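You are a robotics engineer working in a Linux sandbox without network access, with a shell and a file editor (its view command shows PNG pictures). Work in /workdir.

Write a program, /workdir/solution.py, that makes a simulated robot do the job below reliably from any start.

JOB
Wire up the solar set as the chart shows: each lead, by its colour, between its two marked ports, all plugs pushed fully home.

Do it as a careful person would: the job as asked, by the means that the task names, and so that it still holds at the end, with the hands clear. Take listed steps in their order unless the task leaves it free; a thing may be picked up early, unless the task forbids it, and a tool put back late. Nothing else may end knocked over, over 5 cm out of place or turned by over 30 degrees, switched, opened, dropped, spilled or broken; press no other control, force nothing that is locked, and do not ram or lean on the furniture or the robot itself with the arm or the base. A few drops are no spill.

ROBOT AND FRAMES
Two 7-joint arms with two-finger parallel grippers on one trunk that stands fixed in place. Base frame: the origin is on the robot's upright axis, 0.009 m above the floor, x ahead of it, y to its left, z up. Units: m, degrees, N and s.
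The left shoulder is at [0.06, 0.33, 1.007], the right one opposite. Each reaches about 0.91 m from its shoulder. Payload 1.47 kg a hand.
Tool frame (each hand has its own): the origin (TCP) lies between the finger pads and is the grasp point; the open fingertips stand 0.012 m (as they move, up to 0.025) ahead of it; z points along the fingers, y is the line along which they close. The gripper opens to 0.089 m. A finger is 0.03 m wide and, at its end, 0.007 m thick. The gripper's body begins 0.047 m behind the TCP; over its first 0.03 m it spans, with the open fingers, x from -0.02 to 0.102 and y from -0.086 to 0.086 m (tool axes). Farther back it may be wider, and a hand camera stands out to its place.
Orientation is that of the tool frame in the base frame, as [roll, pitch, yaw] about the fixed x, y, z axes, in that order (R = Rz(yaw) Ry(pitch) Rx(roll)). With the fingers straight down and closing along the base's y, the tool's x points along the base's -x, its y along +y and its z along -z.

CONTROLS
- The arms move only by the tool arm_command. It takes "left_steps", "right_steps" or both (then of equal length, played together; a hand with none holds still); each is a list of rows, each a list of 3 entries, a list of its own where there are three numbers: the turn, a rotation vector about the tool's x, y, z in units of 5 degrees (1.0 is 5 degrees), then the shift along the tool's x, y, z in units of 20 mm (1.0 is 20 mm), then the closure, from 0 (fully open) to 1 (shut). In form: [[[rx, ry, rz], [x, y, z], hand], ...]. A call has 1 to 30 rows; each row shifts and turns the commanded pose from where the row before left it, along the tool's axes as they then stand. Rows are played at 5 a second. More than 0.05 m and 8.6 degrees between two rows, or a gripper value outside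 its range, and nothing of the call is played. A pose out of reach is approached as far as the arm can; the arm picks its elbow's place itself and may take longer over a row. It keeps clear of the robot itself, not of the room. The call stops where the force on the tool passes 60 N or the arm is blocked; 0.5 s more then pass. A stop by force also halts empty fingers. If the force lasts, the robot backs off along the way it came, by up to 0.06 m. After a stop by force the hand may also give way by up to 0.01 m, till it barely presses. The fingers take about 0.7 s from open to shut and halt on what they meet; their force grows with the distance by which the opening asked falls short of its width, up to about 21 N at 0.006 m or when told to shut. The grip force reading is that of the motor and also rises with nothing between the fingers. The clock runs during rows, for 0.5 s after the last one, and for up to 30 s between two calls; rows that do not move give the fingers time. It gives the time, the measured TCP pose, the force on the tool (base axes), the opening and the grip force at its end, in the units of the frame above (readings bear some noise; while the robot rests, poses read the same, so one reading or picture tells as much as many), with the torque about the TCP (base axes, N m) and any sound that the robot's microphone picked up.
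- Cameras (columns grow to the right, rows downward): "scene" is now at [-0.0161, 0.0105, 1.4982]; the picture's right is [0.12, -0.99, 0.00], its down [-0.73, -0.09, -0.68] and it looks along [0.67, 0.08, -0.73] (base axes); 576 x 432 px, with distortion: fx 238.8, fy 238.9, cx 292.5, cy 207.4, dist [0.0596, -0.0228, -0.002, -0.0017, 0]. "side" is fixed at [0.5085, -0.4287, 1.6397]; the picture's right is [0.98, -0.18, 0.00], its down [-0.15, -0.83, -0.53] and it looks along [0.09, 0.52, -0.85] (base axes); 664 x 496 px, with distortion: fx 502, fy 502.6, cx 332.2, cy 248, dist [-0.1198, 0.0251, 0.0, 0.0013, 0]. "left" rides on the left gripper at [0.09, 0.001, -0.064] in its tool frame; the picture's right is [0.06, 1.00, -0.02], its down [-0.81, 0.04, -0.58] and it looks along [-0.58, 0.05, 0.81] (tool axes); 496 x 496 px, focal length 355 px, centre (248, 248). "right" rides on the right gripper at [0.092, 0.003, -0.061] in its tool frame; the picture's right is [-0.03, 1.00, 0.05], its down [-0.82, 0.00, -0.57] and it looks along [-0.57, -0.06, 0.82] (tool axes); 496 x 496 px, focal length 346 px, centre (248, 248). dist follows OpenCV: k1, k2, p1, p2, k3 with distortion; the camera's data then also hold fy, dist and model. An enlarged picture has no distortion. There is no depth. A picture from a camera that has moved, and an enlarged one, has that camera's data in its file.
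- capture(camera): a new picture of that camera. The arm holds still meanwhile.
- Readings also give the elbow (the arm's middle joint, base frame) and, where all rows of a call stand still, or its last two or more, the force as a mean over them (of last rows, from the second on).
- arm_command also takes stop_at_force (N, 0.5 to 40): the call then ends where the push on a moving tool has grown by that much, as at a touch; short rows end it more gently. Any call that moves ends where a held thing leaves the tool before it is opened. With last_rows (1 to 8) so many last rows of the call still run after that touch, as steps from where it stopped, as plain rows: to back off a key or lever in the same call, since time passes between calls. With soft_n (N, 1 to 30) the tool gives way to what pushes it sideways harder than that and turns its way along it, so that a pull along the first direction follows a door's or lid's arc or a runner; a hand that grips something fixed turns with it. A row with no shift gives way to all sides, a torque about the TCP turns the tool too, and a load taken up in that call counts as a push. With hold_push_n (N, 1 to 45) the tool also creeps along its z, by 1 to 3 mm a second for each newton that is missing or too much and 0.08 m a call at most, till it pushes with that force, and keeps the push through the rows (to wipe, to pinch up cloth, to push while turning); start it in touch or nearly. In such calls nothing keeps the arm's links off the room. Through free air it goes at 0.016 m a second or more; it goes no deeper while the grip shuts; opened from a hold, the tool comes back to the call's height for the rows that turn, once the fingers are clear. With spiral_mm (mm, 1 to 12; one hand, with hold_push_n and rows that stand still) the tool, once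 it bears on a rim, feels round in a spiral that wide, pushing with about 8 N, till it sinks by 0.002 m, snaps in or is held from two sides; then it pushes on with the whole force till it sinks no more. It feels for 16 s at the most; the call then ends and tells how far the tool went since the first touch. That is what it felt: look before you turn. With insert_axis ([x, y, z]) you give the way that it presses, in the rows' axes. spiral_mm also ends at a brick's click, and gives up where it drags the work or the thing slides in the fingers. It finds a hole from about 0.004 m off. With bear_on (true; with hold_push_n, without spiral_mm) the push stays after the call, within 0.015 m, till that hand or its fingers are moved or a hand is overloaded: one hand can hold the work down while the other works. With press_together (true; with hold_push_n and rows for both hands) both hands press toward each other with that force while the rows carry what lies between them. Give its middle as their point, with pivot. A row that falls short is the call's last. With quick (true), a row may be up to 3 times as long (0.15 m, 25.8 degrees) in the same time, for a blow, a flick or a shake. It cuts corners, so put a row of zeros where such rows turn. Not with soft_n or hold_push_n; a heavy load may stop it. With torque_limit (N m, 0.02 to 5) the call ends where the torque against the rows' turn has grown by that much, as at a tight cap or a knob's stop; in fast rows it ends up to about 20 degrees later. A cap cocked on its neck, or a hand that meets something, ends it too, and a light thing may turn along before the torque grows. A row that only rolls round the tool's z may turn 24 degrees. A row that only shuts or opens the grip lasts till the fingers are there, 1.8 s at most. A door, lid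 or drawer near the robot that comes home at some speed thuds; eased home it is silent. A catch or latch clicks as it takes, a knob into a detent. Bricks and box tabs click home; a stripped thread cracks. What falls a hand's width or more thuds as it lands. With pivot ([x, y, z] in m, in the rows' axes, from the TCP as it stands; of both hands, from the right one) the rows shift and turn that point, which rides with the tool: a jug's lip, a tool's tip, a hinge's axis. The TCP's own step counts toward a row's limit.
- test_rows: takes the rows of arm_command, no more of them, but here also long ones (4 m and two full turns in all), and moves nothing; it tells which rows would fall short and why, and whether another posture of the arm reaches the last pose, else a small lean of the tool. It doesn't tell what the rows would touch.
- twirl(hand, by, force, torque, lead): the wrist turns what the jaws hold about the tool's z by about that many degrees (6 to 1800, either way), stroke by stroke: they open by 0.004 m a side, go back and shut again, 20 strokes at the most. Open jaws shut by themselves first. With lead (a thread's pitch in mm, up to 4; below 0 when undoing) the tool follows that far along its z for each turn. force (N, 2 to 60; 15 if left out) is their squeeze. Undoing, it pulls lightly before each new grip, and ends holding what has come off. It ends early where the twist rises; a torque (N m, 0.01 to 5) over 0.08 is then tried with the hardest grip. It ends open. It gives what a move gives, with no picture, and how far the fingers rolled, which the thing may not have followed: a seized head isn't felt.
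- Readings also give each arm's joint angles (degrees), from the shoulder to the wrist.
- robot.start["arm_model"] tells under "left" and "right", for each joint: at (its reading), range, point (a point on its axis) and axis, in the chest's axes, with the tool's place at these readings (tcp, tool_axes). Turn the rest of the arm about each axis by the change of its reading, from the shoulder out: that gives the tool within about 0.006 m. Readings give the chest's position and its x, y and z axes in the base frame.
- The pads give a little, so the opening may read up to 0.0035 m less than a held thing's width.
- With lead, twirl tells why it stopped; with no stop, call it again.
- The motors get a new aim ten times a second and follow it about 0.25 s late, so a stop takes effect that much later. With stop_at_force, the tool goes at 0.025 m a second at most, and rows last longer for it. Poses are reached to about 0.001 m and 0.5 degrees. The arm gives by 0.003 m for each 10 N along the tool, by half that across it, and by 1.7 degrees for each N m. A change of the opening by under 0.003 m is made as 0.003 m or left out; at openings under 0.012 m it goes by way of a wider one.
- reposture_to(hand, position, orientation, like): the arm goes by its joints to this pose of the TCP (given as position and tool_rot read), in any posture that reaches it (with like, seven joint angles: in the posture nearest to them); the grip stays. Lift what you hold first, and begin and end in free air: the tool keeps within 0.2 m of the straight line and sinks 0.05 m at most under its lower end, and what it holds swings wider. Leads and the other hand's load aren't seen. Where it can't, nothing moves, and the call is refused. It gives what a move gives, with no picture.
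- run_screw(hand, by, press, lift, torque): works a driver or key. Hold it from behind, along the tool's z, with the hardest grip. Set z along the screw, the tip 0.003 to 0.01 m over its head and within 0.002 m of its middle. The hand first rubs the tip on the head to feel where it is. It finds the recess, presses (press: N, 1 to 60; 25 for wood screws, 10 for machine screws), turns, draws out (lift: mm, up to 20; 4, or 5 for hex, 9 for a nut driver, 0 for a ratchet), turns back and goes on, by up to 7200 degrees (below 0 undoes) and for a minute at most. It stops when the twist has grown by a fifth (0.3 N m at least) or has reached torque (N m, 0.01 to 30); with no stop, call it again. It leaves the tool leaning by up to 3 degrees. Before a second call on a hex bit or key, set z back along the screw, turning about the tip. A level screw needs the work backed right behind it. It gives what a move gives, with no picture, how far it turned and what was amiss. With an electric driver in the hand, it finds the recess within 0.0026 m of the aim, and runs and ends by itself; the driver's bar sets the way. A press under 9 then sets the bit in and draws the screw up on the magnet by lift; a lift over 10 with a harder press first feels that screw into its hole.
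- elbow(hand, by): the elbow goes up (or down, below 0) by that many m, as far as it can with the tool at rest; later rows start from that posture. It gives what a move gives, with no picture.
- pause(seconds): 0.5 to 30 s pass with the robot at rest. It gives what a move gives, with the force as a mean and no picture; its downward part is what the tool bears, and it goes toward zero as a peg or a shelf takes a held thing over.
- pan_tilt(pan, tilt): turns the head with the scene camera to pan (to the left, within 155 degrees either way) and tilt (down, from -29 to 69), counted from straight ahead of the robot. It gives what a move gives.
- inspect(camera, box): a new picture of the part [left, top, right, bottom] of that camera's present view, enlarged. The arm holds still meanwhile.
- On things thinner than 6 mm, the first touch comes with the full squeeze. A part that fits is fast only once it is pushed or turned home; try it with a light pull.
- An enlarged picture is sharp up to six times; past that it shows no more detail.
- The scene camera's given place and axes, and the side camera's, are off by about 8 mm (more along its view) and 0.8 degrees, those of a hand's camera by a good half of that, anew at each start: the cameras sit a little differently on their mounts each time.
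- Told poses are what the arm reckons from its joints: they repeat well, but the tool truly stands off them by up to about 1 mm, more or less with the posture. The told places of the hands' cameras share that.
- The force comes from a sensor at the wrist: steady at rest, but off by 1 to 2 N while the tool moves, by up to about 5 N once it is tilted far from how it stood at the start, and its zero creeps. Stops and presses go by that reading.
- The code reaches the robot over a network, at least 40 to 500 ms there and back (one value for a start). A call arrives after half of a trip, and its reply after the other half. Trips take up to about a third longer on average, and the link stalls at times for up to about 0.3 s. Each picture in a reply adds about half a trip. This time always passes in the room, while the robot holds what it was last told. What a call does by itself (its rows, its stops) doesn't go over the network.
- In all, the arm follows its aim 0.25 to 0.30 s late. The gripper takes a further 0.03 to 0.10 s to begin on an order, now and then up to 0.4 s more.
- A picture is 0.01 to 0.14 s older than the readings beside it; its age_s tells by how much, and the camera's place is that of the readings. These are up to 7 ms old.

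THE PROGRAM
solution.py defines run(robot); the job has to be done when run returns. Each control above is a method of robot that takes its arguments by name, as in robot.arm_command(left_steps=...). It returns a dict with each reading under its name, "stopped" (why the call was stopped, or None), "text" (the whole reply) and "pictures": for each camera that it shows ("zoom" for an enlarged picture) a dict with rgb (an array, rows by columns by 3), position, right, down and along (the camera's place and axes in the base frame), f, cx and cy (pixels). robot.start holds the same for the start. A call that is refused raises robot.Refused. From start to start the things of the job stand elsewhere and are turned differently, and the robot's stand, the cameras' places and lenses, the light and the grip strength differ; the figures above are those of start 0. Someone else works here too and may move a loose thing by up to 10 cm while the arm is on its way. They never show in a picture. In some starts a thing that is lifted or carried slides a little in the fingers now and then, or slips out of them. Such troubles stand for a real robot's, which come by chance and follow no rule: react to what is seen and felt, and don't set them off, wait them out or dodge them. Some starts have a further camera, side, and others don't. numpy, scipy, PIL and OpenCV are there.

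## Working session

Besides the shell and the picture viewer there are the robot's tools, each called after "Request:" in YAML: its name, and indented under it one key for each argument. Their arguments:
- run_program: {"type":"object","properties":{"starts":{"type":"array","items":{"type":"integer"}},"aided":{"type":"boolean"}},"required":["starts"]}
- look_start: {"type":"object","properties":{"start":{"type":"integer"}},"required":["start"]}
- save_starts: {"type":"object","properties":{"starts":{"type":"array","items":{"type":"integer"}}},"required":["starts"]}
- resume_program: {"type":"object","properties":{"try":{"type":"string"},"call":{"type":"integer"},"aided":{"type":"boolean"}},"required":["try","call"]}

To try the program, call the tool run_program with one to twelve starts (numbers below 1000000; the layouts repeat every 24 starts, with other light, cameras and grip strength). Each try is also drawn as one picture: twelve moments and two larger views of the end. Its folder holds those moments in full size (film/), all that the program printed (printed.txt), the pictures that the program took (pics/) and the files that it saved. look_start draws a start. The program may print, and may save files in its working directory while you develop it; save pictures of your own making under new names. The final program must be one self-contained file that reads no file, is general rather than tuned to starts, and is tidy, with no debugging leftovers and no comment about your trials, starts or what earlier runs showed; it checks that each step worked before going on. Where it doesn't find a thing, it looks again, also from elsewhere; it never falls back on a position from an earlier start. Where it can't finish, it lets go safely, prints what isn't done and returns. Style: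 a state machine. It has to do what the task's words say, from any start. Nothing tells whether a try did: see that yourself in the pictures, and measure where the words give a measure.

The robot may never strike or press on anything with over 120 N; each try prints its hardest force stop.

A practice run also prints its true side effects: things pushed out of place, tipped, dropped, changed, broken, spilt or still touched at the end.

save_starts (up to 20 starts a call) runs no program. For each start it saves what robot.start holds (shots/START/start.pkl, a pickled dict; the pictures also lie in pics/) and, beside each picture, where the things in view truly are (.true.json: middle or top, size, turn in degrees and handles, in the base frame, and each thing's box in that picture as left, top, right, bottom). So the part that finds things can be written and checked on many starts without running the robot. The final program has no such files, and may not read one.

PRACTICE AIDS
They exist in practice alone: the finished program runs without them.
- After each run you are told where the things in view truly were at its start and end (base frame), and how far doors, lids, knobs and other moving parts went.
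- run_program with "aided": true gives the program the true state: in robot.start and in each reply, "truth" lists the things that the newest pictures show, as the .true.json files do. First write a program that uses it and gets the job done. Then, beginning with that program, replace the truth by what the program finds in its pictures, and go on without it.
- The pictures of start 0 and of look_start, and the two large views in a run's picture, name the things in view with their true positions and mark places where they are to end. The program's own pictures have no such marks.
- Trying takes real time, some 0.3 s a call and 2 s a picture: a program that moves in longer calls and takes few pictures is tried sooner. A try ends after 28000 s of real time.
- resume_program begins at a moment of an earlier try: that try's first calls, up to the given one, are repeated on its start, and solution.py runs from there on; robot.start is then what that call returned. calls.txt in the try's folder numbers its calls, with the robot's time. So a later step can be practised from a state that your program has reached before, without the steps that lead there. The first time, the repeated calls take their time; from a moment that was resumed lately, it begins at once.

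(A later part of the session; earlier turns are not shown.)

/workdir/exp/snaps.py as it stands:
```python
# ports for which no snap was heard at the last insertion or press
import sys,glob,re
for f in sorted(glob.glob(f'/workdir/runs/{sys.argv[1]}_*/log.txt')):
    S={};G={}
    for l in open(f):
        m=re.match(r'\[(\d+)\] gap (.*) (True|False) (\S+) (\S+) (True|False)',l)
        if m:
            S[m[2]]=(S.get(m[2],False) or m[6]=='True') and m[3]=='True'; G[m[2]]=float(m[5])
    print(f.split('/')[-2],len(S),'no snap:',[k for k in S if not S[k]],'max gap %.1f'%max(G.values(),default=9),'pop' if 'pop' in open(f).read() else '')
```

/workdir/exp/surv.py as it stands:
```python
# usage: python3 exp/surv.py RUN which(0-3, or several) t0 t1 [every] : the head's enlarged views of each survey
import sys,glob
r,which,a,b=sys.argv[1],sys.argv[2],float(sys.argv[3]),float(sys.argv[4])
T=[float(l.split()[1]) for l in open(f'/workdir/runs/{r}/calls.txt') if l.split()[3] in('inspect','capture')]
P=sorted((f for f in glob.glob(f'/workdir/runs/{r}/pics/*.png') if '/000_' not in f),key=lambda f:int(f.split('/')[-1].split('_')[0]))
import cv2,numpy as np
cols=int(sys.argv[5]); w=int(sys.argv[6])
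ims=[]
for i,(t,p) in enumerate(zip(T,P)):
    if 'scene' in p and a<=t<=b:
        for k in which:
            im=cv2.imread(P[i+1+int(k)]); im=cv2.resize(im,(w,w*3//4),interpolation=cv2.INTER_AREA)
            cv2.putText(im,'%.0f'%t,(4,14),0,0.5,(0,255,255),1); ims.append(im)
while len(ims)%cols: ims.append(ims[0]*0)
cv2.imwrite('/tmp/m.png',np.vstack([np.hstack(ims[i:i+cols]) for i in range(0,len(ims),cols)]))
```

Request:
resume_program:
  try: "047_start112"
  call: 376

```text
start 112: the program ran to its end; ended at 576 s after 134 calls; force stops 0; side effects: none; picture: runs/057_start112/film.png
truly, at the start (base frame, m): yellow lead middle [0.684, 0.126, 0.741]; yellow plug middle [0.699, 0.27, 0.744], turned -6.0 degrees; yellow plug middle [0.669, -0.019, 0.744], turned 174.0 degrees; red lead middle [0.585, 0.079, 0.743]; red plug middle [0.655, 0.19, 0.744], turned -48.0 degrees; red plug middle [0.577, -0.059, 0.744], turned -171.0 degrees; blue lead middle [0.614, -0.011, 0.741]; blue plug middle [0.556, 0.262, 0.744], turned 27.0 degrees; blue plug middle [0.592, -0.286, 0.744], turned 160.0 degrees; green lead middle [0.529, -0.308, 0.741]; green plug middle [0.575, -0.113, 0.744], turned -13.0 degrees; green plug middle [0.483, -0.503, 0.744], turned 167.0 degrees; black lead middle [0.637, -0.257, 0.741]; black plug middle [0.657, -0.109, 0.742], turned -13.0 degrees; black plug middle [0.617, -0.4, 0.743], turned 146.0 degrees
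truly, at the end (base frame, m): yellow lead middle [0.634, 0.213, 0.767]; yellow plug middle [0.713, 0.273, 0.777], turned -95.0 degrees; yellow plug middle [0.698, 0.133, 0.777], turned -96.0 degrees; red lead middle [0.611, 0.042, 0.77]; red plug middle [0.692, 0.075, 0.778], turned -96.0 degrees; red plug middle [0.684, -0.019, 0.777], turned -96.0 degrees; blue lead middle [0.609, -0.012, 0.741]; blue plug middle [0.555, 0.262, 0.744], turned 29.0 degrees; blue plug middle [0.591, -0.291, 0.744], turned 165.0 degrees; green lead middle [0.526, -0.315, 0.741]; green plug middle [0.574, -0.12, 0.744], turned -13.0 degrees; green plug middle [0.481, -0.51, 0.744], turned 167.0 degrees; black lead middle [0.56, -0.258, 0.744]; black plug middle [0.64, -0.15, 0.743], turned -54.0 degrees; black plug middle [0.582, -0.383, 0.743], turned -165.0 degrees
Not done: no plug is home in HOUSE BATTERY FAN, HOUSE BATTERY LAMP, HOUSE BATTERY USB, WEATHER RADIO POWER, CAMP LANTERN POWER, CABIN FAN POWER
```

```bash
cd /workdir; python3 tale.py 056; python3 tale.py 057; grep -h -e "\] drag" -e STOP runs/056*/log.txt runs/057*/log.txt | grep -v "force': 3" | cut -c1-140; python3 exp/surv.py 056_start128 01 400 900 8 220; cp /tmp/m.png /tmp/m1.png; python3 exp/surv.py 057_start112 01 400 900 8 220;  python3 - <<'E'
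import cv2,numpy as np
cv2.imwrite('/tmp/m.png',np.vstack([cv2.imread('/tmp/m1.png'),cv2.imread('/tmp/m.png')]))
E
```

```text
128: 0dbat.P 1dbat.red 2Tbat
112: 0dbat.red 1Tbat
[417] drag red True False [0.2965 0.0508 0.006 ] [0.2965 0.0774 0.006 ] turn 0 skew -20 tilt 40 crowd 0
[428] drag width 0.0128 [ 0.3 -2.   0.3]
[456] drag red False False [0.2357 0.1042 0.006 ] [0.1457 0.1343 0.006 ] turn 0 skew 0 tilt 20 crowd 0
[468] drag width 0.0027 [-0.2 -1.4  0.7]
[440] drag red False False [0.2348 0.1076 0.006 ] [0.1448 0.0772 0.006 ] turn 0 skew 0 tilt 20 crowd 6
[451] drag width 0.0027 [-0.2  0.4 -0.7]Traceback (most recent call last):
  File "/workdir/exp/surv.py", line 15, in <module>
    cv2.imwrite('/tmp/m.png',np.vstack([np.hstack(ims[i:i+cols]) for i in range(0,len(ims),cols)]))
                             ~~~~~~~~~^^^^^^^^^^^^^^^^^^^^^^^^^^^^^^^^^^^^^^^^^^^^^^^^^^^^^^^^^^^^
    return _nx.concatenate(arrs, 0, dtype=dtype, casting=casting)
           ~~~~~~~~~~~~~~~^^^^^^^^^^^^^^^^^^^^^^^^^^^^^^^^^^^^^^^
ValueError: need at least one array to concatenate
Traceback (most recent call last):
  File "/workdir/exp/surv.py", line 15, in <module>
    cv2.imwrite('/tmp/m.png',np.vstack([np.hstack(ims[i:i+cols]) for i in range(0,len(ims),cols)]))
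                             ~~~~~~~~~^^^^^^^^^^^^^^^^^^^^^^^^^^^^^^^^^^^^^^^^^^^^^^^^^^^^^^^^^^^^
ValueError: need at least one array to concatenate
```

```bash
cd /workdir && cp -r src src_057 && sh build.sh 2>&1 | tail; wc -l solution.py; cat build.sh final.sh; ls runs | tail -5
```

```text
2658 solution.py
cd /workdir; cat src/10*.py src/dbg.py src/[2-7]*.py > solution.py; python3 -c "import solution" 2>&1 | tail -5
# builds the file without debugging lines
cd /workdir; cat src/[1-7]*.py | grep -v '# DBG$' > ${1:-solution.py}; python3 -m py_compile ${1:-solution.py} && grep -c DBG ${1:-solution.py}; awk 'length>120{print FILENAME": "FNR": "length}' ${1:-solution.py}
054_start124
055_start127
055_start128
056_start128
057_start112
```

Request:
run_program:
  starts: [132,133,134,135,136,137,138,139,140,141,142,143]

```text
start 132: the program ran to its end; ended at 1311 s after 1131 calls; force stops 0; side effects: none; picture: runs/058_start132/film.png
truly, at the start (base frame, m): yellow lead middle [0.623, 0.077, 0.743]; yellow plug middle [0.645, 0.216, 0.745], turned 2.0 degrees; yellow plug middle [0.613, -0.066, 0.745], turned 180.0 degrees; red lead middle [0.662, 0.075, 0.743]; red plug middle [0.71, 0.212, 0.745], turned -17.0 degrees; red plug middle [0.628, -0.067, 0.745], turned 172.0 degrees; blue lead middle [0.597, -0.109, 0.742]; blue plug middle [0.566, 0.175, 0.745], turned 5.0 degrees; blue plug middle [0.613, -0.395, 0.745], turned -177.0 degrees; green lead middle [0.586, -0.359, 0.742]; green plug middle [0.599, -0.16, 0.745], turned -6.0 degrees; green plug middle [0.527, -0.547, 0.745], turned 144.0 degrees; black lead middle [0.632, -0.399, 0.742]; black plug middle [0.655, -0.251, 0.744], turned -9.0 degrees; black plug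 middle [0.609, -0.548, 0.744], turned 171.0 degrees
truly, at the end (base frame, m): yellow lead middle [0.656, 0.146, 0.767]; yellow plug middle [0.738, 0.201, 0.778], turned -98.0 degrees; yellow plug middle [0.717, 0.062, 0.778], turned -99.0 degrees; red lead middle [0.625, -0.025, 0.77]; red plug middle [0.708, 0.003, 0.779], turned -98.0 degrees; red plug middle [0.694, -0.089, 0.779], turned -99.0 degrees; blue lead middle [0.556, -0.326, 0.754]; blue plug middle [0.687, -0.14, 0.778], turned -98.0 degrees; blue plug middle [0.627, -0.546, 0.779], turned -99.0 degrees; green lead middle [0.575, -0.301, 0.763]; green plug middle [0.68, -0.191, 0.779], turned -98.0 degrees; green plug middle [0.642, -0.437, 0.779], turned -100.0 degrees; black lead middle [0.585, -0.283, 0.766]; black plug middle [0.672, -0.241, 0.779], turned -99.0 degrees; black plug middle [0.654, -0.338, 0.78], turned -98.0 degrees

start 133: the program ran to its end; ended at 1261 s after 1076 calls; force stops 0; side effects: none; picture: runs/058_start133/film.png
truly, at the start (base frame, m): yellow lead middle [0.653, 0.239, 0.734]; yellow plug middle [0.735, 0.344, 0.737], turned -63.0 degrees; yellow plug middle [0.637, 0.109, 0.736], turned -167.0 degrees; red lead middle [0.68, 0.134, 0.734]; red plug middle [0.718, 0.268, 0.736], turned -31.0 degrees; red plug middle [0.7, -0.006, 0.736], turned -157.0 degrees; blue lead middle [0.591, -0.076, 0.735]; blue plug middle [0.591, 0.194, 0.736], turned -11.0 degrees; blue plug middle [0.532, -0.336, 0.736], turned 160.0 degrees; green lead middle [0.588, -0.171, 0.734]; green plug middle [0.631, 0.014, 0.737], turned -44.0 degrees; green plug middle [0.581, -0.362, 0.736], turned 170.0 degrees; black lead middle [0.641, -0.257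, 0.733]; black plug middle [0.69, -0.12, 0.735], turned -18.0 degrees; black plug middle [0.622, -0.396, 0.735], turned -174.0 degrees
truly, at the end (base frame, m): yellow lead middle [0.668, 0.29, 0.758]; yellow plug middle [0.748, 0.357, 0.768], turned -97.0 degrees; yellow plug middle [0.729, 0.216, 0.768], turned -97.0 degrees; red lead middle [0.642, 0.125, 0.759]; red plug middle [0.722, 0.161, 0.768], turned -97.0 degrees; red plug middle [0.713, 0.062, 0.768], turned -97.0 degrees; blue lead middle [0.581, -0.176, 0.745]; blue plug middle [0.707, 0.014, 0.768], turned -97.0 degrees; blue plug middle [0.657, -0.392, 0.768], turned -97.0 degrees; green lead middle [0.605, -0.158, 0.748]; green plug middle [0.701, -0.035, 0.768], turned -96.0 degrees; green plug middle [0.671, -0.283, 0.768], turned -97.0 degrees; black lead middle [0.61, -0.131, 0.757]; black plug middle [0.696, -0.083, 0.768], turned -97.0 degrees; black plug middle [0.68, -0.184, 0.767], turned -96.0 degrees

start 134: the program ran to its end; ended at 1684 s after 1192 calls; force stops 0; side effects: none; picture: runs/058_start134/film.png
truly, at the start (base frame, m): yellow lead middle [0.512, 0.45, 0.741]; yellow plug middle [0.431, 0.571, 0.744], turned 29.0 degrees; yellow plug middle [0.578, 0.325, 0.744], turned -176.0 degrees; red lead middle [0.595, 0.422, 0.741]; red plug middle [0.568, 0.565, 0.744], turned 11.0 degrees; red plug middle [0.623, 0.278, 0.744], turned -170.0 degrees; blue lead middle [0.618, 0.195, 0.741]; blue plug middle [0.596, 0.48, 0.745], turned 3.0 degrees; blue plug middle [0.642, -0.09, 0.744], turned -175.0 degrees; green lead middle [0.632, 0.011, 0.743]; green plug middle [0.591, 0.17, 0.744], turned 61.0 degrees; green plug middle [0.6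, -0.172, 0.744], turned -166.0 degrees; black lead middle [0.666, 0.061, 0.741]; black plug middle [0.639, 0.208, 0.743], turned 14.0 degrees; black plug middle [0.708, -0.079, 0.742], turned -156.0 degrees
truly, at the end (base frame, m): yellow lead middle [0.59, 0.47, 0.773]; yellow plug middle [0.62, 0.568, 0.777], turned 99.0 degrees; yellow plug middle [0.641, 0.429, 0.777], turned -81.0 degrees; red lead middle [0.605, 0.358, 0.775]; red plug middle [0.65, 0.371, 0.777], turned -83.0 degrees; red plug middle [0.664, 0.279, 0.777], turned -81.0 degrees; blue lead middle [0.609, 0.029, 0.756]; blue plug middle [0.672, 0.228, 0.778], turned -82.0 degrees; blue plug middle [0.734, -0.178, 0.777], turned -82.0 degrees; green lead middle [0.617, 0.042, 0.758]; green plug middle [0.68, 0.177, 0.777], turned -80.0 degrees; green plug middle [0.717, -0.069, 0.777], turned -81.0 degrees; black lead middle [0.616, 0.063, 0.767]; black plug middle [0.687, 0.127, 0.777], turned -82.0 degrees; black plug middle [0.701, 0.029, 0.777], turned -81.0 degrees

start 135: the program ran to its end; ended at 1678 s after 1307 calls; force stops 0; side effects: none; picture: runs/058_start135/film.png
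truly, at the start (base frame, m): yellow lead middle [0.464, 0.476, 0.736]; yellow plug middle [0.51, 0.582, 0.738], turned -31.0 degrees; yellow plug middle [0.502, 0.351, 0.738], turned -155.0 degrees; red lead middle [0.592, 0.502, 0.738]; red plug middle [0.514, 0.618, 0.738], turned 41.0 degrees; red plug middle [0.632, 0.37, 0.738], turned -175.0 degrees; blue lead middle [0.6, 0.266, 0.735]; blue plug middle [0.609, 0.55, 0.738], turned -3.0 degrees; blue plug middle [0.57, -0.01, 0.738], turned 142.0 degrees; green lead middle [0.611, 0.045, 0.736]; green plug middle [0.597, 0.244, 0.738], turned 8.0 degrees; green plug middle [0.617, -0.155, 0.738], turned -179.0 degrees; black lead middle [0.699, 0.027, 0.735]; black plug middle [0.638, 0.154, 0.737], turned 30.0 degrees; black plug middle [0.674, -0.106, 0.737], turned 141.0 degrees
truly, at the end (base frame, m): yellow lead middle [0.549, 0.515, 0.757]; yellow plug middle [0.605, 0.594, 0.769], turned -78.0 degrees; yellow plug middle [0.631, 0.454, 0.77], turned -78.0 degrees; red lead middle [0.585, 0.356, 0.758]; red plug middle [0.642, 0.401, 0.769], turned -80.0 degrees; red plug middle [0.664, 0.304, 0.769], turned -33.0 degrees; blue lead middle [0.621, 0.037, 0.747]; blue plug middle [0.675, 0.255, 0.769], turned -78.0 degrees; blue plug middle [0.755, -0.145, 0.77], turned -79.0 degrees; green lead middle [0.629, 0.065, 0.753]; green plug middle [0.685, 0.208, 0.77], turned -78.0 degrees; green plug middle [0.734, -0.038, 0.769], turned -78.0 degrees; black lead middle [0.627, 0.09, 0.755]; black plug middle [0.694, 0.161, 0.769], turned -78.0 degrees; black plug middle [0.708, 0.059, 0.772], turned -78.0 degrees

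start 136: the program ran to its end; ended at 1199 s after 1076 calls; force stops 0; side effects: none; picture: runs/058_start136/film.png
truly, at the start (base frame, m): yellow lead middle [0.684, 0.126, 0.741]; yellow plug middle [0.699, 0.27, 0.744], turned -6.0 degrees; yellow plug middle [0.669, -0.019, 0.744], turned 174.0 degrees; red lead middle [0.585, 0.08, 0.743]; red plug middle [0.655, 0.191, 0.744], turned -48.0 degrees; red plug middle [0.578, -0.057, 0.744], turned -171.0 degrees; blue lead middle [0.615, -0.011, 0.741]; blue plug middle [0.556, 0.262, 0.744], turned 27.0 degrees; blue plug middle [0.592, -0.286, 0.744], turned 160.0 degrees; green lead middle [0.529, -0.308, 0.741]; green plug middle [0.575, -0.113, 0.744], turned -13.0 degrees; green plug middle [0.483, -0.503, 0.744], turned 167.0 degrees; black lead middle [0.637, -0.262, 0.741]; black plug middle [0.657, -0.114, 0.742], turned -12.0 degrees; black plug middle [0.617, -0.405, 0.743], turned 148.0 degrees
truly, at the end (base frame, m): yellow lead middle [0.652, 0.179, 0.77]; yellow plug middle [0.713, 0.273, 0.777], turned -95.0 degrees; yellow plug middle [0.698, 0.133, 0.777], turned -96.0 degrees; red lead middle [0.641, 0.071, 0.768]; red plug middle [0.692, 0.075, 0.777], turned -96.0 degrees; red plug middle [0.684, -0.019, 0.777], turned -97.0 degrees; blue lead middle [0.564, -0.255, 0.755]; blue plug middle [0.679, -0.07, 0.777], turned -96.0 degrees; blue plug middle [0.637, -0.477, 0.777], turned -97.0 degrees; green lead middle [0.576, -0.239, 0.759]; green plug middle [0.673, -0.12, 0.777], turned -95.0 degrees; green plug middle [0.648, -0.368, 0.777], turned -96.0 degrees; black lead middle [0.581, -0.222, 0.772]; black plug middle [0.668, -0.17, 0.777], turned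 -96.0 degrees; black plug middle [0.652, -0.268, 0.781], turned -96.0 degrees

start 137: the program ran to its end; ended at 1113 s after 931 calls; force stops 0; side effects: none; picture: runs/058_start137/film.png
truly, at the start (base frame, m): yellow lead middle [0.567, 0.349, 0.744]; yellow plug middle [0.622, 0.481, 0.747], turned -30.0 degrees; yellow plug middle [0.559, 0.207, 0.747], turned -168.0 degrees; red lead middle [0.621, 0.3, 0.744]; red plug middle [0.677, 0.433, 0.747], turned -27.0 degrees; red plug middle [0.582, 0.16, 0.747], turned 166.0 degrees; blue lead middle [0.664, -0.05, 0.744]; blue plug middle [0.656, 0.229, 0.747], turned 3.0 degrees; blue plug middle [0.574, -0.286, 0.747], turned 121.0 degrees; green lead middle [0.641, -0.168, 0.743]; green plug middle [0.565, 0.009, 0.747], turned 36.0 degrees; green plug middle [0.681, -0.362, 0.747], turned -168.0 degrees; black lead middle [0.65, -0.086, 0.745]; black plug middle [0.709, 0.049, 0.745], turned -15.0 degrees; black plug middle [0.584, -0.214, 0.746], turned -179.0 degrees
truly, at the end (base frame, m): yellow lead middle [0.653, 0.381, 0.772]; yellow plug middle [0.73, 0.445, 0.779], turned -93.0 degrees; yellow plug middle [0.722, 0.304, 0.78], turned -93.0 degrees; red lead middle [0.639, 0.208, 0.77]; red plug middle [0.719, 0.246, 0.779], turned -93.0 degrees; red plug middle [0.714, 0.151, 0.779], turned -93.0 degrees; blue lead middle [0.606, -0.093, 0.758]; blue plug middle [0.712, 0.101, 0.78], turned -94.0 degrees; blue plug middle [0.689, -0.309, 0.779], turned -94.0 degrees; green lead middle [0.618, -0.074, 0.761]; green plug middle [0.709, 0.05, 0.779], turned -93.0 degrees; green plug middle [0.695, -0.199, 0.779], turned -93.0 degrees; black lead middle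 [0.621, -0.042, 0.769]; black plug middle [0.706, 0.0, 0.78], turned -94.0 degrees; black plug middle [0.693, -0.099, 0.784], turned -92.0 degrees

start 138: the program ran to its end; ended at 1719 s after 1176 calls; force stops 1, the hardest at 74 N; side effects: none; picture: runs/058_start138/film.png
truly, at the start (base frame, m): yellow lead middle [0.608, -0.201, 0.751]; yellow plug middle [0.715, -0.103, 0.753], turned -46.0 degrees; yellow plug middle [0.489, -0.283, 0.753], turned 117.0 degrees; red lead middle [0.631, -0.255, 0.751]; red plug middle [0.744, -0.197, 0.753], turned -27.0 degrees; red plug middle [0.503, -0.31, 0.753], turned 125.0 degrees; blue lead middle [0.462, -0.492, 0.75]; blue plug middle [0.659, -0.285, 0.753], turned -44.0 degrees; blue plug middle [0.263, -0.697, 0.753], turned 136.0 degrees; green lead middle [0.286, -0.49, 0.75]; green plug middle [0.413, -0.338, 0.753], turned -54.0 degrees; green plug middle [0.139, -0.622, 0.753], turned 117.0 degrees; black lead middle [0.399, -0.523, 0.75]; black plug middle [0.495, -0.411, 0.752], turned -30.0 degrees; black plug middle [0.285, -0.618, 0.752], turned 128.0 degrees
truly, at the end (base frame, m): yellow lead middle [0.656, -0.21, 0.769]; yellow plug middle [0.753, -0.207, 0.786], turned -133.0 degrees; yellow plug middle [0.656, -0.31, 0.786], turned -133.0 degrees; red lead middle [0.521, -0.378, 0.784]; red plug middle [0.617, -0.352, 0.786], turned -133.0 degrees; red plug middle [0.551, -0.423, 0.786], turned -130.0 degrees; blue lead middle [0.312, -0.541, 0.763]; blue plug middle [0.518, -0.459, 0.786], turned -133.0 degrees; blue plug middle [0.236, -0.757, 0.786], turned -133.0 degrees; green lead middle [0.332, -0.531, 0.772]; green plug middle [0.483, -0.495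, 0.786], turned -133.0 degrees; green plug middle [0.311, -0.677, 0.786], turned -133.0 degrees; black lead middle [0.354, -0.519, 0.769]; black plug middle [0.449, -0.532, 0.786], turned -133.0 degrees; black plug middle [0.379, -0.603, 0.785], turned -133.0 degrees

start 139: the program ran to its end; ended at 1147 s after 973 calls; force stops 0; side effects: none; picture: runs/058_start139/film.png
truly, at the start (base frame, m): yellow lead middle [0.269, 0.559, 0.749]; yellow plug middle [0.173, 0.665, 0.751], turned 52.0 degrees; yellow plug middle [0.32, 0.428, 0.751], turned -167.0 degrees; red lead middle [0.432, 0.519, 0.749]; red plug middle [0.324, 0.604, 0.751], turned 68.0 degrees; red plug middle [0.549, 0.437, 0.751], turned -131.0 degrees; blue lead middle [0.494, 0.254, 0.748]; blue plug middle [0.323, 0.479, 0.751], turned 29.0 degrees; blue plug middle [0.673, 0.034, 0.751], turned -134.0 degrees; green lead middle [0.656, 0.181, 0.748]; green plug middle [0.514, 0.323, 0.751], turned 45.0 degrees; green plug middle [0.798, 0.039, 0.751], turned -135.0 degrees; black lead middle [0.652, 0.192, 0.751]; black plug middle [0.586, 0.319, 0.75], turned 17.0 degrees; black plug middle [0.768, 0.134, 0.75], turned -89.0 degrees
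truly, at the end (base frame, m): yellow lead middle [0.315, 0.588, 0.776]; yellow plug middle [0.324, 0.688, 0.784], turned -48.0 degrees; yellow plug middle [0.417, 0.581, 0.784], turned -48.0 degrees; red lead middle [0.427, 0.458, 0.772]; red plug middle [0.455, 0.538, 0.784], turned -48.0 degrees; red plug middle [0.521, 0.467, 0.784], turned -48.0 degrees; blue lead middle [0.611, 0.211, 0.761]; blue plug middle [0.554, 0.43, 0.784], turned -48.0 degrees; blue plug middle [0.826, 0.123, 0.784], turned -48.0 degrees; green lead middle [0.609, 0.242, 0.765]; green plug middle [0.587, 0.393, 0.784], turned -48.0 degrees; green plug middle [0.753, 0.205, 0.784], turned -49.0 degrees; black lead middle [0.597, 0.261, 0.775]; black plug middle [0.62, 0.355, 0.784], turned -48.0 degrees; black plug middle [0.685, 0.279, 0.783], turned -48.0 degrees

start 140: the program ran to its end; ended at 1356 s after 1031 calls; force stops 0; side effects: none; picture: runs/058_start140/film.png
truly, at the start (base frame, m): yellow lead middle [0.577, 0.389, 0.747]; yellow plug middle [0.588, 0.533, 0.749], turned -3.0 degrees; yellow plug middle [0.567, 0.255, 0.75], turned -169.0 degrees; red lead middle [0.618, 0.422, 0.744]; red plug middle [0.667, 0.55, 0.747], turned -22.0 degrees; red plug middle [0.643, 0.288, 0.747], turned -154.0 degrees; blue lead middle [0.622, 0.054, 0.744]; blue plug middle [0.604, 0.323, 0.747], turned 35.0 degrees; blue plug middle [0.703, -0.207, 0.747], turned -149.0 degrees; green lead middle [0.57, -0.019, 0.744]; green plug middle [0.576, 0.175, 0.747], turned -36.0 degrees; green plug middle [0.573, -0.218, 0.747], turned 167.0 degrees; black lead middle [0.679, 0.006, 0.745]; black plug middle [0.627, 0.14, 0.746], turned 53.0 degrees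; black plug middle [0.721, -0.137, 0.746], turned -165.0 degrees
truly, at the end (base frame, m): yellow lead middle [0.62, 0.478, 0.778]; yellow plug middle [0.682, 0.54, 0.781], turned -54.0 degrees; yellow plug middle [0.693, 0.401, 0.781], turned -88.0 degrees; red lead middle [0.624, 0.294, 0.769]; red plug middle [0.699, 0.341, 0.781], turned -85.0 degrees; red plug middle [0.706, 0.248, 0.781], turned -85.0 degrees; blue lead middle [0.624, -0.013, 0.756]; blue plug middle [0.71, 0.197, 0.781], turned -85.0 degrees; blue plug middle [0.742, -0.212, 0.781], turned -87.0 degrees; green lead middle [0.638, 0.007, 0.769]; green plug middle [0.714, 0.145, 0.781], turned -85.0 degrees; green plug middle [0.734, -0.103, 0.781], turned -86.0 degrees; black lead middle [0.642, 0.043, 0.771]; black plug middle [0.718, 0.094, 0.781], turned -85.0 degrees; black plug middle [0.722, -0.004, 0.782], turned -85.0 degrees

start 141: the program ran to its end; ended at 1978 s after 1419 calls; force stops 0; side effects: none; picture: runs/058_start141/film.png
truly, at the start (base frame, m): yellow lead middle [0.701, 0.134, 0.746]; yellow plug middle [0.702, 0.275, 0.748], turned 3.0 degrees; yellow plug middle [0.653, 0.01, 0.749], turned 149.0 degrees; red lead middle [0.699, 0.208, 0.748]; red plug middle [0.698, 0.346, 0.748], turned 31.0 degrees; red plug middle [0.641, 0.079, 0.748], turned 140.0 degrees; blue lead middle [0.586, 0.056, 0.746]; blue plug middle [0.566, 0.341, 0.748], turned 4.0 degrees; blue plug middle [0.616, -0.227, 0.748], turned -172.0 degrees; green lead middle [0.586, -0.091, 0.746]; green plug middle [0.593, 0.107, 0.749], turned 4.0 degrees; green plug middle [0.578, -0.289, 0.748], turned -176.0 degrees; black lead middle [0.66, -0.228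, 0.745]; black plug middle [0.638, -0.083, 0.747], turned 28.0 degrees; black plug middle [0.665, -0.373, 0.747], turned 157.0 degrees
truly, at the end (base frame, m): yellow lead middle [0.644, 0.316, 0.772]; yellow plug middle [0.717, 0.377, 0.78], turned -93.0 degrees; yellow plug middle [0.708, 0.235, 0.78], turned -93.0 degrees; red lead middle [0.629, 0.142, 0.77]; red plug middle [0.705, 0.179, 0.78], turned -93.0 degrees; red plug middle [0.702, 0.08, 0.78], turned -92.0 degrees; blue lead middle [0.588, -0.168, 0.757]; blue plug middle [0.7, 0.031, 0.78], turned -93.0 degrees; blue plug middle [0.679, -0.377, 0.78], turned -93.0 degrees; green lead middle [0.606, -0.141, 0.774]; green plug middle [0.698, -0.017, 0.78], turned -92.0 degrees; green plug middle [0.684, -0.267, 0.78], turned -93.0 degrees; black lead middle [0.617, -0.098, 0.772]; black plug middle [0.696, -0.066, 0.78], turned -93.0 degrees; black plug middle [0.684, -0.168, 0.783], turned -93.0 degrees

start 142: the program ran to its end; ended at 1477 s after 995 calls; force stops 0; side effects: none; picture: runs/058_start142/film.png
truly, at the start (base frame, m): yellow lead middle [0.606, -0.17, 0.736]; yellow plug middle [0.72, -0.113, 0.739], turned -51.0 degrees; yellow plug middle [0.553, -0.287, 0.739], turned 176.0 degrees; red lead middle [0.647, -0.223, 0.737]; red plug middle [0.756, -0.184, 0.739], turned -75.0 degrees; red plug middle [0.581, -0.337, 0.739], turned 156.0 degrees; blue lead middle [0.422, -0.339, 0.736]; blue plug middle [0.596, -0.112, 0.739], turned -38.0 degrees; blue plug middle [0.235, -0.555, 0.739], turned 140.0 degrees; green lead middle [0.372, -0.562, 0.737]; green plug middle [0.451, -0.4, 0.739], turned 21.0 degrees; green plug middle [0.222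, -0.685, 0.739], turned 105.0 degrees; black lead middle [0.379, -0.573, 0.736]; black plug middle [0.436, -0.445, 0.737], turned -23.0 degrees; black plug middle [0.329, -0.688, 0.737], turned 123.0 degrees; red thumb nut middle [0.005, -1.017, 0.742], turned -58.0 degrees
truly, at the end (base frame, m): yellow lead middle [0.678, -0.137, 0.759]; yellow plug middle [0.777, -0.13, 0.773], turned -128.0 degrees; yellow plug middle [0.689, -0.239, 0.773], turned -129.0 degrees; red lead middle [0.575, -0.262, 0.767]; red plug middle [0.651, -0.286, 0.773], turned -128.0 degrees; red plug middle [0.594, -0.358, 0.773], turned -129.0 degrees; blue lead middle [0.354, -0.493, 0.748]; blue plug middle [0.561, -0.398, 0.773], turned -129.0 degrees; blue plug middle [0.304, -0.718, 0.773], turned -130.0 degrees; green lead middle [0.383, -0.488, 0.753]; green plug middle [0.529, -0.439, 0.773], turned -128.0 degrees; green plug middle [0.373, -0.632, 0.773], turned -129.0 degrees; black lead middle [0.399, -0.481, 0.756]; black plug middle [0.496, -0.479, 0.773], turned -129.0 degrees; black plug middle [0.436, -0.555, 0.771], turned -129.0 degrees

start 143: the program ran to its end; ended at 1595 s after 1086 calls; force stops 0; side effects: none; picture: runs/058_start143/film.png
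truly, at the start (base frame, m): yellow lead middle [0.689, 0.186, 0.737]; yellow plug middle [0.774, 0.305, 0.74], turned -33.0 degrees; yellow plug middle [0.592, 0.078, 0.74], turned 136.0 degrees; red lead middle [0.653, 0.103, 0.737]; red plug middle [0.731, 0.226, 0.74], turned -32.0 degrees; red plug middle [0.575, -0.021, 0.74], turned 148.0 degrees; blue lead middle [0.585, -0.142, 0.737]; blue plug middle [0.7, 0.089, 0.74], turned 27.0 degrees; blue plug middle [0.442, -0.357, 0.74], turned -167.0 degrees; green lead middle [0.551, -0.267, 0.738]; green plug middle [0.569, -0.073, 0.74], turned -13.0 degrees; green plug middle [0.527, -0.463, 0.74], turned 177.0 degrees; black lead middle [0.601, -0.309, 0.737]; black plug middle [0.64, -0.164, 0.739], turned -24.0 degrees; black plug middle [0.553, -0.45, 0.739], turned 157.0 degrees
truly, at the end (base frame, m): yellow lead middle [0.673, 0.193, 0.764]; yellow plug middle [0.76, 0.242, 0.773], turned -104.0 degrees; yellow plug middle [0.726, 0.105, 0.774], turned -104.0 degrees; red lead middle [0.625, 0.017, 0.763]; red plug middle [0.712, 0.048, 0.773], turned -103.0 degrees; red plug middle [0.69, -0.044, 0.774], turned -102.0 degrees; blue lead middle [0.536, -0.259, 0.748]; blue plug middle [0.679, -0.093, 0.774], turned -104.0 degrees; blue plug middle [0.582, -0.492, 0.773], turned -104.0 degrees; green lead middle [0.557, -0.246, 0.763]; green plug middle [0.667, -0.143, 0.774], turned -104.0 degrees; green plug middle [0.608, -0.385, 0.773], turned -104.0 degrees; black lead middle [0.564, -0.23, 0.761]; black plug middle [0.654, -0.193, 0.773], turned -104.0 degrees; black plug middle [0.63, -0.288, 0.773], turned -102.0 degrees
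```

```bash
cd /workdir; for d in runs/058_*; do echo "== $d: $(cat $d/printed.txt | tail -3)"; done; grep BUG runs/058*/log.txt | head; python3 tale.py 058 2>&1 | cut -c1-260 | head -120
```

```text
== runs/058_start132: 
== runs/058_start133: 
== runs/058_start134: 
== runs/058_start135: 
== runs/058_start136: 
== runs/058_start137: 
== runs/058_start138: 
== runs/058_start139: 
== runs/058_start140: 
== runs/058_start141: 
== runs/058_start142: 
== runs/058_start143: 
132: 0dusb.bla 1drad.bla 2Trad 3Tusb 4Tlan 5Tcha!room 6dcha.red 7Tcha {m} 8Tout 9Tbat 10Tsol!room 11dsol.yel 12Tsol 13Tlam 14Tfan2!room 15dfan2.gre {heard: pop}!along 17Tlan 18Tfan2!room 19Tfan 20dfan2.P 21Tfan2
133: 0dcha.red 1dusb.bla 2Tout!width 3Tcha 4Tout 5Tusb!room 6dusb.bla 7Tusb 8Trad!room 9drad.bla 10Trad rim 11Tlam 12Tlan 13Tfan2 14Tfan 15Tbat 16dsol.yel 17Tsol rim2
134: 0Tsol 1dlam.P 2drad.bla 3Hout!along 4dout.yel 5dout.yel 6dout.yel 7Trad 8Tusb!room 9dusb.P 10Tusb 11Tlan 12Tlam 13Tbat 14dfan.blu!along 15dfan.P 16Tcha 17Tfan2 18Tout 19dfan!lost 20dfan!lost 21dfan.blu 22Tfan PRESS
135: 0dusb.P 1dfan.blu 2dout.yel 3dfan2.P 4dfan2.blu 5dsol.yel 6Tout 7Tbat 8Tcha 9Tsol!room 10dsol.P!along 11dsol.P^!along 12dsol.P^!down 13Tusb!room 14dusb.P^ 15Trad 16Tusb!room 17dusb.P 18Tusb 19Tlan 20Tlam 21Tfan2 22Tsol!room 23Tfan!room 24dfan.blu 25Tfan 2
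136: 0drad.bla 1dout.yel 2Tbat 3dsol.yel 4Tcha 5Trad 6Tusb!room 7Tsol 8Tout 9Tusb!room 10dusb.P 11Tusb PRESS 12Tlam 13Tlan 14Tfan2 15Tfan PRESS
137: 0dfan2.blu 1dlan.gre 2dusb.bla 3Tusb PRESS 4Trad 5Tlam 6Tlan 7Tfan2 8Tfan 9Tcha 10Tbat 11Tout 12Tsol
138: 0dusb.P 1dfan2.blu 2dbat.red 3dfan.blu 4Tsol 5Tout 6dbat.red!missed 7dbat.red 8Tcha 9Trad PRESS 10Tusb!room SEEK1 11dusb.P^!down 12Tbat!room SEEK1 13dbat.red 14Tbat 15Tusb!room SEEK1 16dusb.blu 17Tusb!room 18dusb.bla {m} 19Tusb 20Tlam 21Tlan PRESS 22Tfan2
139: 0Tsol 1dbat.P 2Tusb PRESS 3Trad 4dcha.P 5Tlam 6Tlan 7dfan2.blu 8Tout 9Tcha 10Tbat!room 11Tfan 12Tfan2 13Tbat!room 14dbat.red 15Tbat rim2
140: 0Tlam 1drad.bla 2Tsol ROCK 3Tout 4dbat.red!down 5dbat.red 6dbat.red 7dfan.P^ 8Trad 9Tusb 10Tlan 11Tbat 12Tfan2 13Tfan!room 14dfan.blu 15Tcha 16Tfan
141: 0dbat.red 1dusb.P 2drad.bla 3dsol.yel 4Trad 5dusb.bla 6dusb.bla 7dusb.bla 8dusb.bla 9Husb 10Tbat 11Tout 12Tsol!room 13dsol.yel 14Tsol 15Tusb!room 16Tcha 17Tusb!room 18dusb.blu 19Tusb!room 20Tlan 21Tusb!room 22dusb.P^ 23Tusb!room 24dusb.bla 25Tusb 26Tlam!r
142: 0dlan.P 1dcha.P 2dbat.red 3drad.bla {m} 4Tout 5Tcha ROCK 6Trad PRESS 7Tusb PRESS 8Tlan 9Tlam 10Tfan2 11Tfan 12Tbat 13dsol.yel 14Tsol
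143: 0dfan2.blu 1drad.bla 2dout.yel 3dusb.bla 4dfan.P 5Trad 6Tusb 7Tlan 8Tlam 9Tbat 10Tcha!room 11dcha.P^ 12Tout 13Tsol 14Tcha!room 15dcha.P 16Tcha 17Tfan2 18dfan.blu 19Tfan
```

```bash
cd /workdir && python3 exp/snaps.py 058 2>&1 | tail -30 | cut -c1-250
```

```text
058_start132 10 no snap: [] max gap 0.2 pop
058_start133 10 no snap: [] max gap 0.2 
058_start134 10 no snap: [] max gap 0.3 
058_start135 10 no snap: [] max gap 0.2 
058_start136 10 no snap: [] max gap 0.3 
058_start137 10 no snap: [] max gap 0.5 
058_start138 10 no snap: [] max gap 0.6 
058_start139 10 no snap: [] max gap 0.4 
058_start140 10 no snap: [] max gap 0.6 
058_start141 10 no snap: [] max gap 0.2 
058_start142 10 no snap: [] max gap 0.3 
058_start143 10 no snap: [] max gap 0.1 
```

```bash
cd /workdir && grep -n -i -E "force|stop" runs/058_start138/calls.txt | grep -v stop_at_force | head -10; grep -n -i -E "60 N|passed|blocked|STOP" runs/058_start138/log.txt | cut -c1-250 | head -20; python3 tale.py 058 2>&1 | grep -E "^(135|141|138)"
```

```text
273:[1114] MSG right ['stopped in row 2 (right hand): the force on the tool passed its limit at 74 N (the readings are from after the stop); the commanded pose is now the measured one'] [ 0.404  -0.4424  0.7777] [-0.1  1.   2.3] 0.0032
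274:[1114] STOP {'stop_at_force': 7} [ 0.404  -0.4424  0.7777] [-0.1  1.   2.3] stopped in row 2 (right hand): the force on the tool passed its limit 
135: 0dusb.P 1dfan.blu 2dout.yel 3dfan2.P 4dfan2.blu 5dsol.yel 6Tout 7Tbat 8Tcha 9Tsol!room 10dsol.P!along 11dsol.P^!along 12dsol.P^!down 13Tusb!room 14dusb.P^ 15Trad 16Tusb!room 17dusb.P 18Tusb 19Tlan 20Tlam 21Tfan2 22Tsol!room 23Tfan!room 24dfan.blu 25Tfan 26Tsol!room 27dsol.yel 28Tsol!width 29Tsol
138: 0dusb.P 1dfan2.blu 2dbat.red 3dfan.blu 4Tsol 5Tout 6dbat.red!missed 7dbat.red 8Tcha 9Trad PRESS 10Tusb!room SEEK1 11dusb.P^!down 12Tbat!room SEEK1 13dbat.red 14Tbat 15Tusb!room SEEK1 16dusb.blu 17Tusb!room 18dusb.bla {m} 19Tusb 20Tlam 21Tlan PRESS 22Tfan2 23Tfan
141: 0dbat.red 1dusb.P 2drad.bla 3dsol.yel 4Trad 5dusb.bla 6dusb.bla 7dusb.bla 8dusb.bla 9Husb 10Tbat 11Tout 12Tsol!room 13dsol.yel 14Tsol 15Tusb!room 16Tcha 17Tusb!room 18dusb.blu 19Tusb!room 20Tlan 21Tusb!room 22dusb.P^ 23Tusb!room 24dusb.bla 25Tusb 26Tlam!room SEEK1 27dlam.gre 28Tlam!room SEEK1 29dlam.gre 30Tlam!room 31dlam.gre 32Tlam 33Tfan2 34Tfan PRESS
```

```bash
cd /workdir && grep -n -i "pop" runs/058_start132/log.txt | cut -c1-250; cat seg.sh; ls runs/058_start132 | head
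```

```text
251:[907] MSG right ['heard: pop'] [ 0.5591 -0.4028  0.7839] [ 0.7  0.1 -0.3] 0.0029
# usage: sh seg.sh 017_start0 t0 t1 [width]
awk -F'[][]' -v a=$2 -v b=$3 '$2+0>=a && $2+0<=b' /workdir/runs/$1/log.txt | grep -v -e '>> [cnmsrp]' -e adjust | cut -c1-${4:-140}
calls.txt
d001_survey.jpg
d002_near.jpg
d003_survey.jpg
d004_near.jpg
d005_survey.jpg
d006_near.jpg
d007_near.jpg
d008_survey.jpg
d009_near.jpg
```

```bash
cd /workdir && sh seg.sh 058_start138 1060 1160 220; echo ------; sh seg.sh 058_start132 860 1000 220
```

```text
[1062] pic 44
[1062] choose [('blue', 'POWER', 'r', 'T', 12.7), ('blue', 'FAN', 'r', 'T', 17.2), ('green', 'POWER', 'r', 'T', 7.7), ('green', 'LAMP', 'r', 'T', 8.5), ('black', 'USB', 'r', 'T', 2.0)]
[1062] >> take_plug ('HOUSE BATTERY USB', 'right')
[1073] crowd 32.0
[1073] SETBACK no room
[1079] pic 46
[1079] choose [('blue', 'POWER', 'r', 'T', 13.0), ('blue', 'FAN', 'r', 'T', 17.2), ('green', 'POWER', 'r', 'T', 7.8), ('green', 'LAMP', 'r', 'T', 8.6), ('black', 'USB', 'r', 'bla', 3.7), ('black', 'USB', 'r', 'bla', 4.2)
[1079] >> drag_lead ('HOUSE BATTERY USB', 'right')
[1090] drag black False False [0.0285 0.1479 0.006 ] [-0.0315  0.0924  0.006 ] turn -35 skew 0 tilt 40 crowd 0
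[1101] touch 0.2117 0.7481 [0.1 0.4 0.5] True
[1104] drag width 0.0052 [0.3 0.7 0.2]
[1109] overbend 90
[1114] MSG right ['stopped in row 2 (right hand): the force on the tool passed its limit at 74 N (the readings are from after the stop); the commanded pose is now the measured one'] [ 0.404  -0.4424  0.7777] [-0.1  1.   
[1114] STOP {'stop_at_force': 7} [ 0.404  -0.4424  0.7777] [-0.1  1.   2.3] stopped in row 2 (right hand): the force on the tool passed its limit 
[1117] >> leave_lead 
[1131] pic 48
[1131] choose [('blue', 'POWER', 'r', 'T', 16.6), ('blue', 'FAN', 'r', 'T', 18.9), ('green', 'POWER', 'r', 'T', 6.2), ('green', 'LAMP', 'r', 'T', 6.0), ('black', 'USB', 'r', 'T', -1.8)]
[1131] >> take_plug ('HOUSE BATTERY USB', 'right')
[1152] touch -0.0628 0.7478 [-0.2  1.   0.1] True
[1156] hold -0.15 0.0168 0.5649 0
[1156] width 0.0168 0.0161 0.0266 1.0 [0.  1.  0.1] 0.0922 0.0 False
------
[869] gap HOUSE BATTERY LAMP True 139.0 -0.2838 True
[874] pic 37
[874] choose [('blue', 'POWER', 'r', 'T', 5.0), ('blue', 'FAN', 'l', 'T', 7.4), ('blue', 'FAN', 'r', 'T', 7.3)]
[874] >> take_plug ('CABIN FAN POWER', 'right')
[881] crowd 98.0
[881] SETBACK no room
[886] pic 39
[886] choose [('blue', 'POWER', 'r', 'gre', 5.0), ('blue', 'POWER', 'r', 'gre', 5.3), ('blue', 'POWER', 'r', 'gre', 6.0), ('blue', 'POWER', 'r', 'gre', 6.5), ('blue', 'POWER', 'r', 'gre', 5.8), ('blue', 'POWER', 'r', 'bl
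[886] >> drag_lead ('CABIN FAN POWER', 'right')
[894] drag green False False [-0.24    0.0989  0.0222] [-0.2577  0.1457  0.0222] turn 0 skew 0 tilt 20 crowd 0
[902] touch 0.3114 0.7399 [0.6 0.  0.4] True
[904] drag width 0.0029 [ 0.9 -0.2  0.1]
[907] MSG right ['heard: pop'] [ 0.5591 -0.4028  0.7839] [ 0.7  0.1 -0.3] 0.0029
[907] STOP {'stop_at_force': 7} [ 0.5591 -0.4028  0.7839] [ 0.7  0.1 -0.3] stopped in row 2 (right hand): the force on the tool changed by as muc
[907] SETBACK the green lead did not come along 
[920] pic 41
[931] gap CAMP LANTERN POWER False 0.0 2.4 False
[940] gap HOUSE BATTERY LAMP True 139.0 -0.1936 False
[947] pic 44
[947] choose [('blue', 'POWER', 'r', 'gre', 11.4), ('blue', 'POWER', 'r', 'gre', 13.7), ('blue', 'POWER', 'r', 'gre', 13.4), ('blue', 'POWER', 'r', 'gre', 13.3), ('blue', 'POWER', 'r', 'gre', 11.9), ('blue', 'POWER', 'r'
[947] >> take_plug ('CAMP LANTERN POWER', 'right')
[964] touch 0.1499 0.7397 [ 0.9 -0.4  0.7] True
[967] hold 0.45 0.013 -0.265 0
[967] width 0.013 0.0125 0.027 0.9973 [ 0.9 -0.3  0.1] 0.0 0.0 False
[974] hold -0.15 0.013 -0.2653 0
[974] >> line_up 
[974] aside round -0.46 1.2 -0.2653
[990] push [-22.2   4.7   3.7] ['heard: snap']
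[992] pushed 0.4315 ['heard: snap']
```

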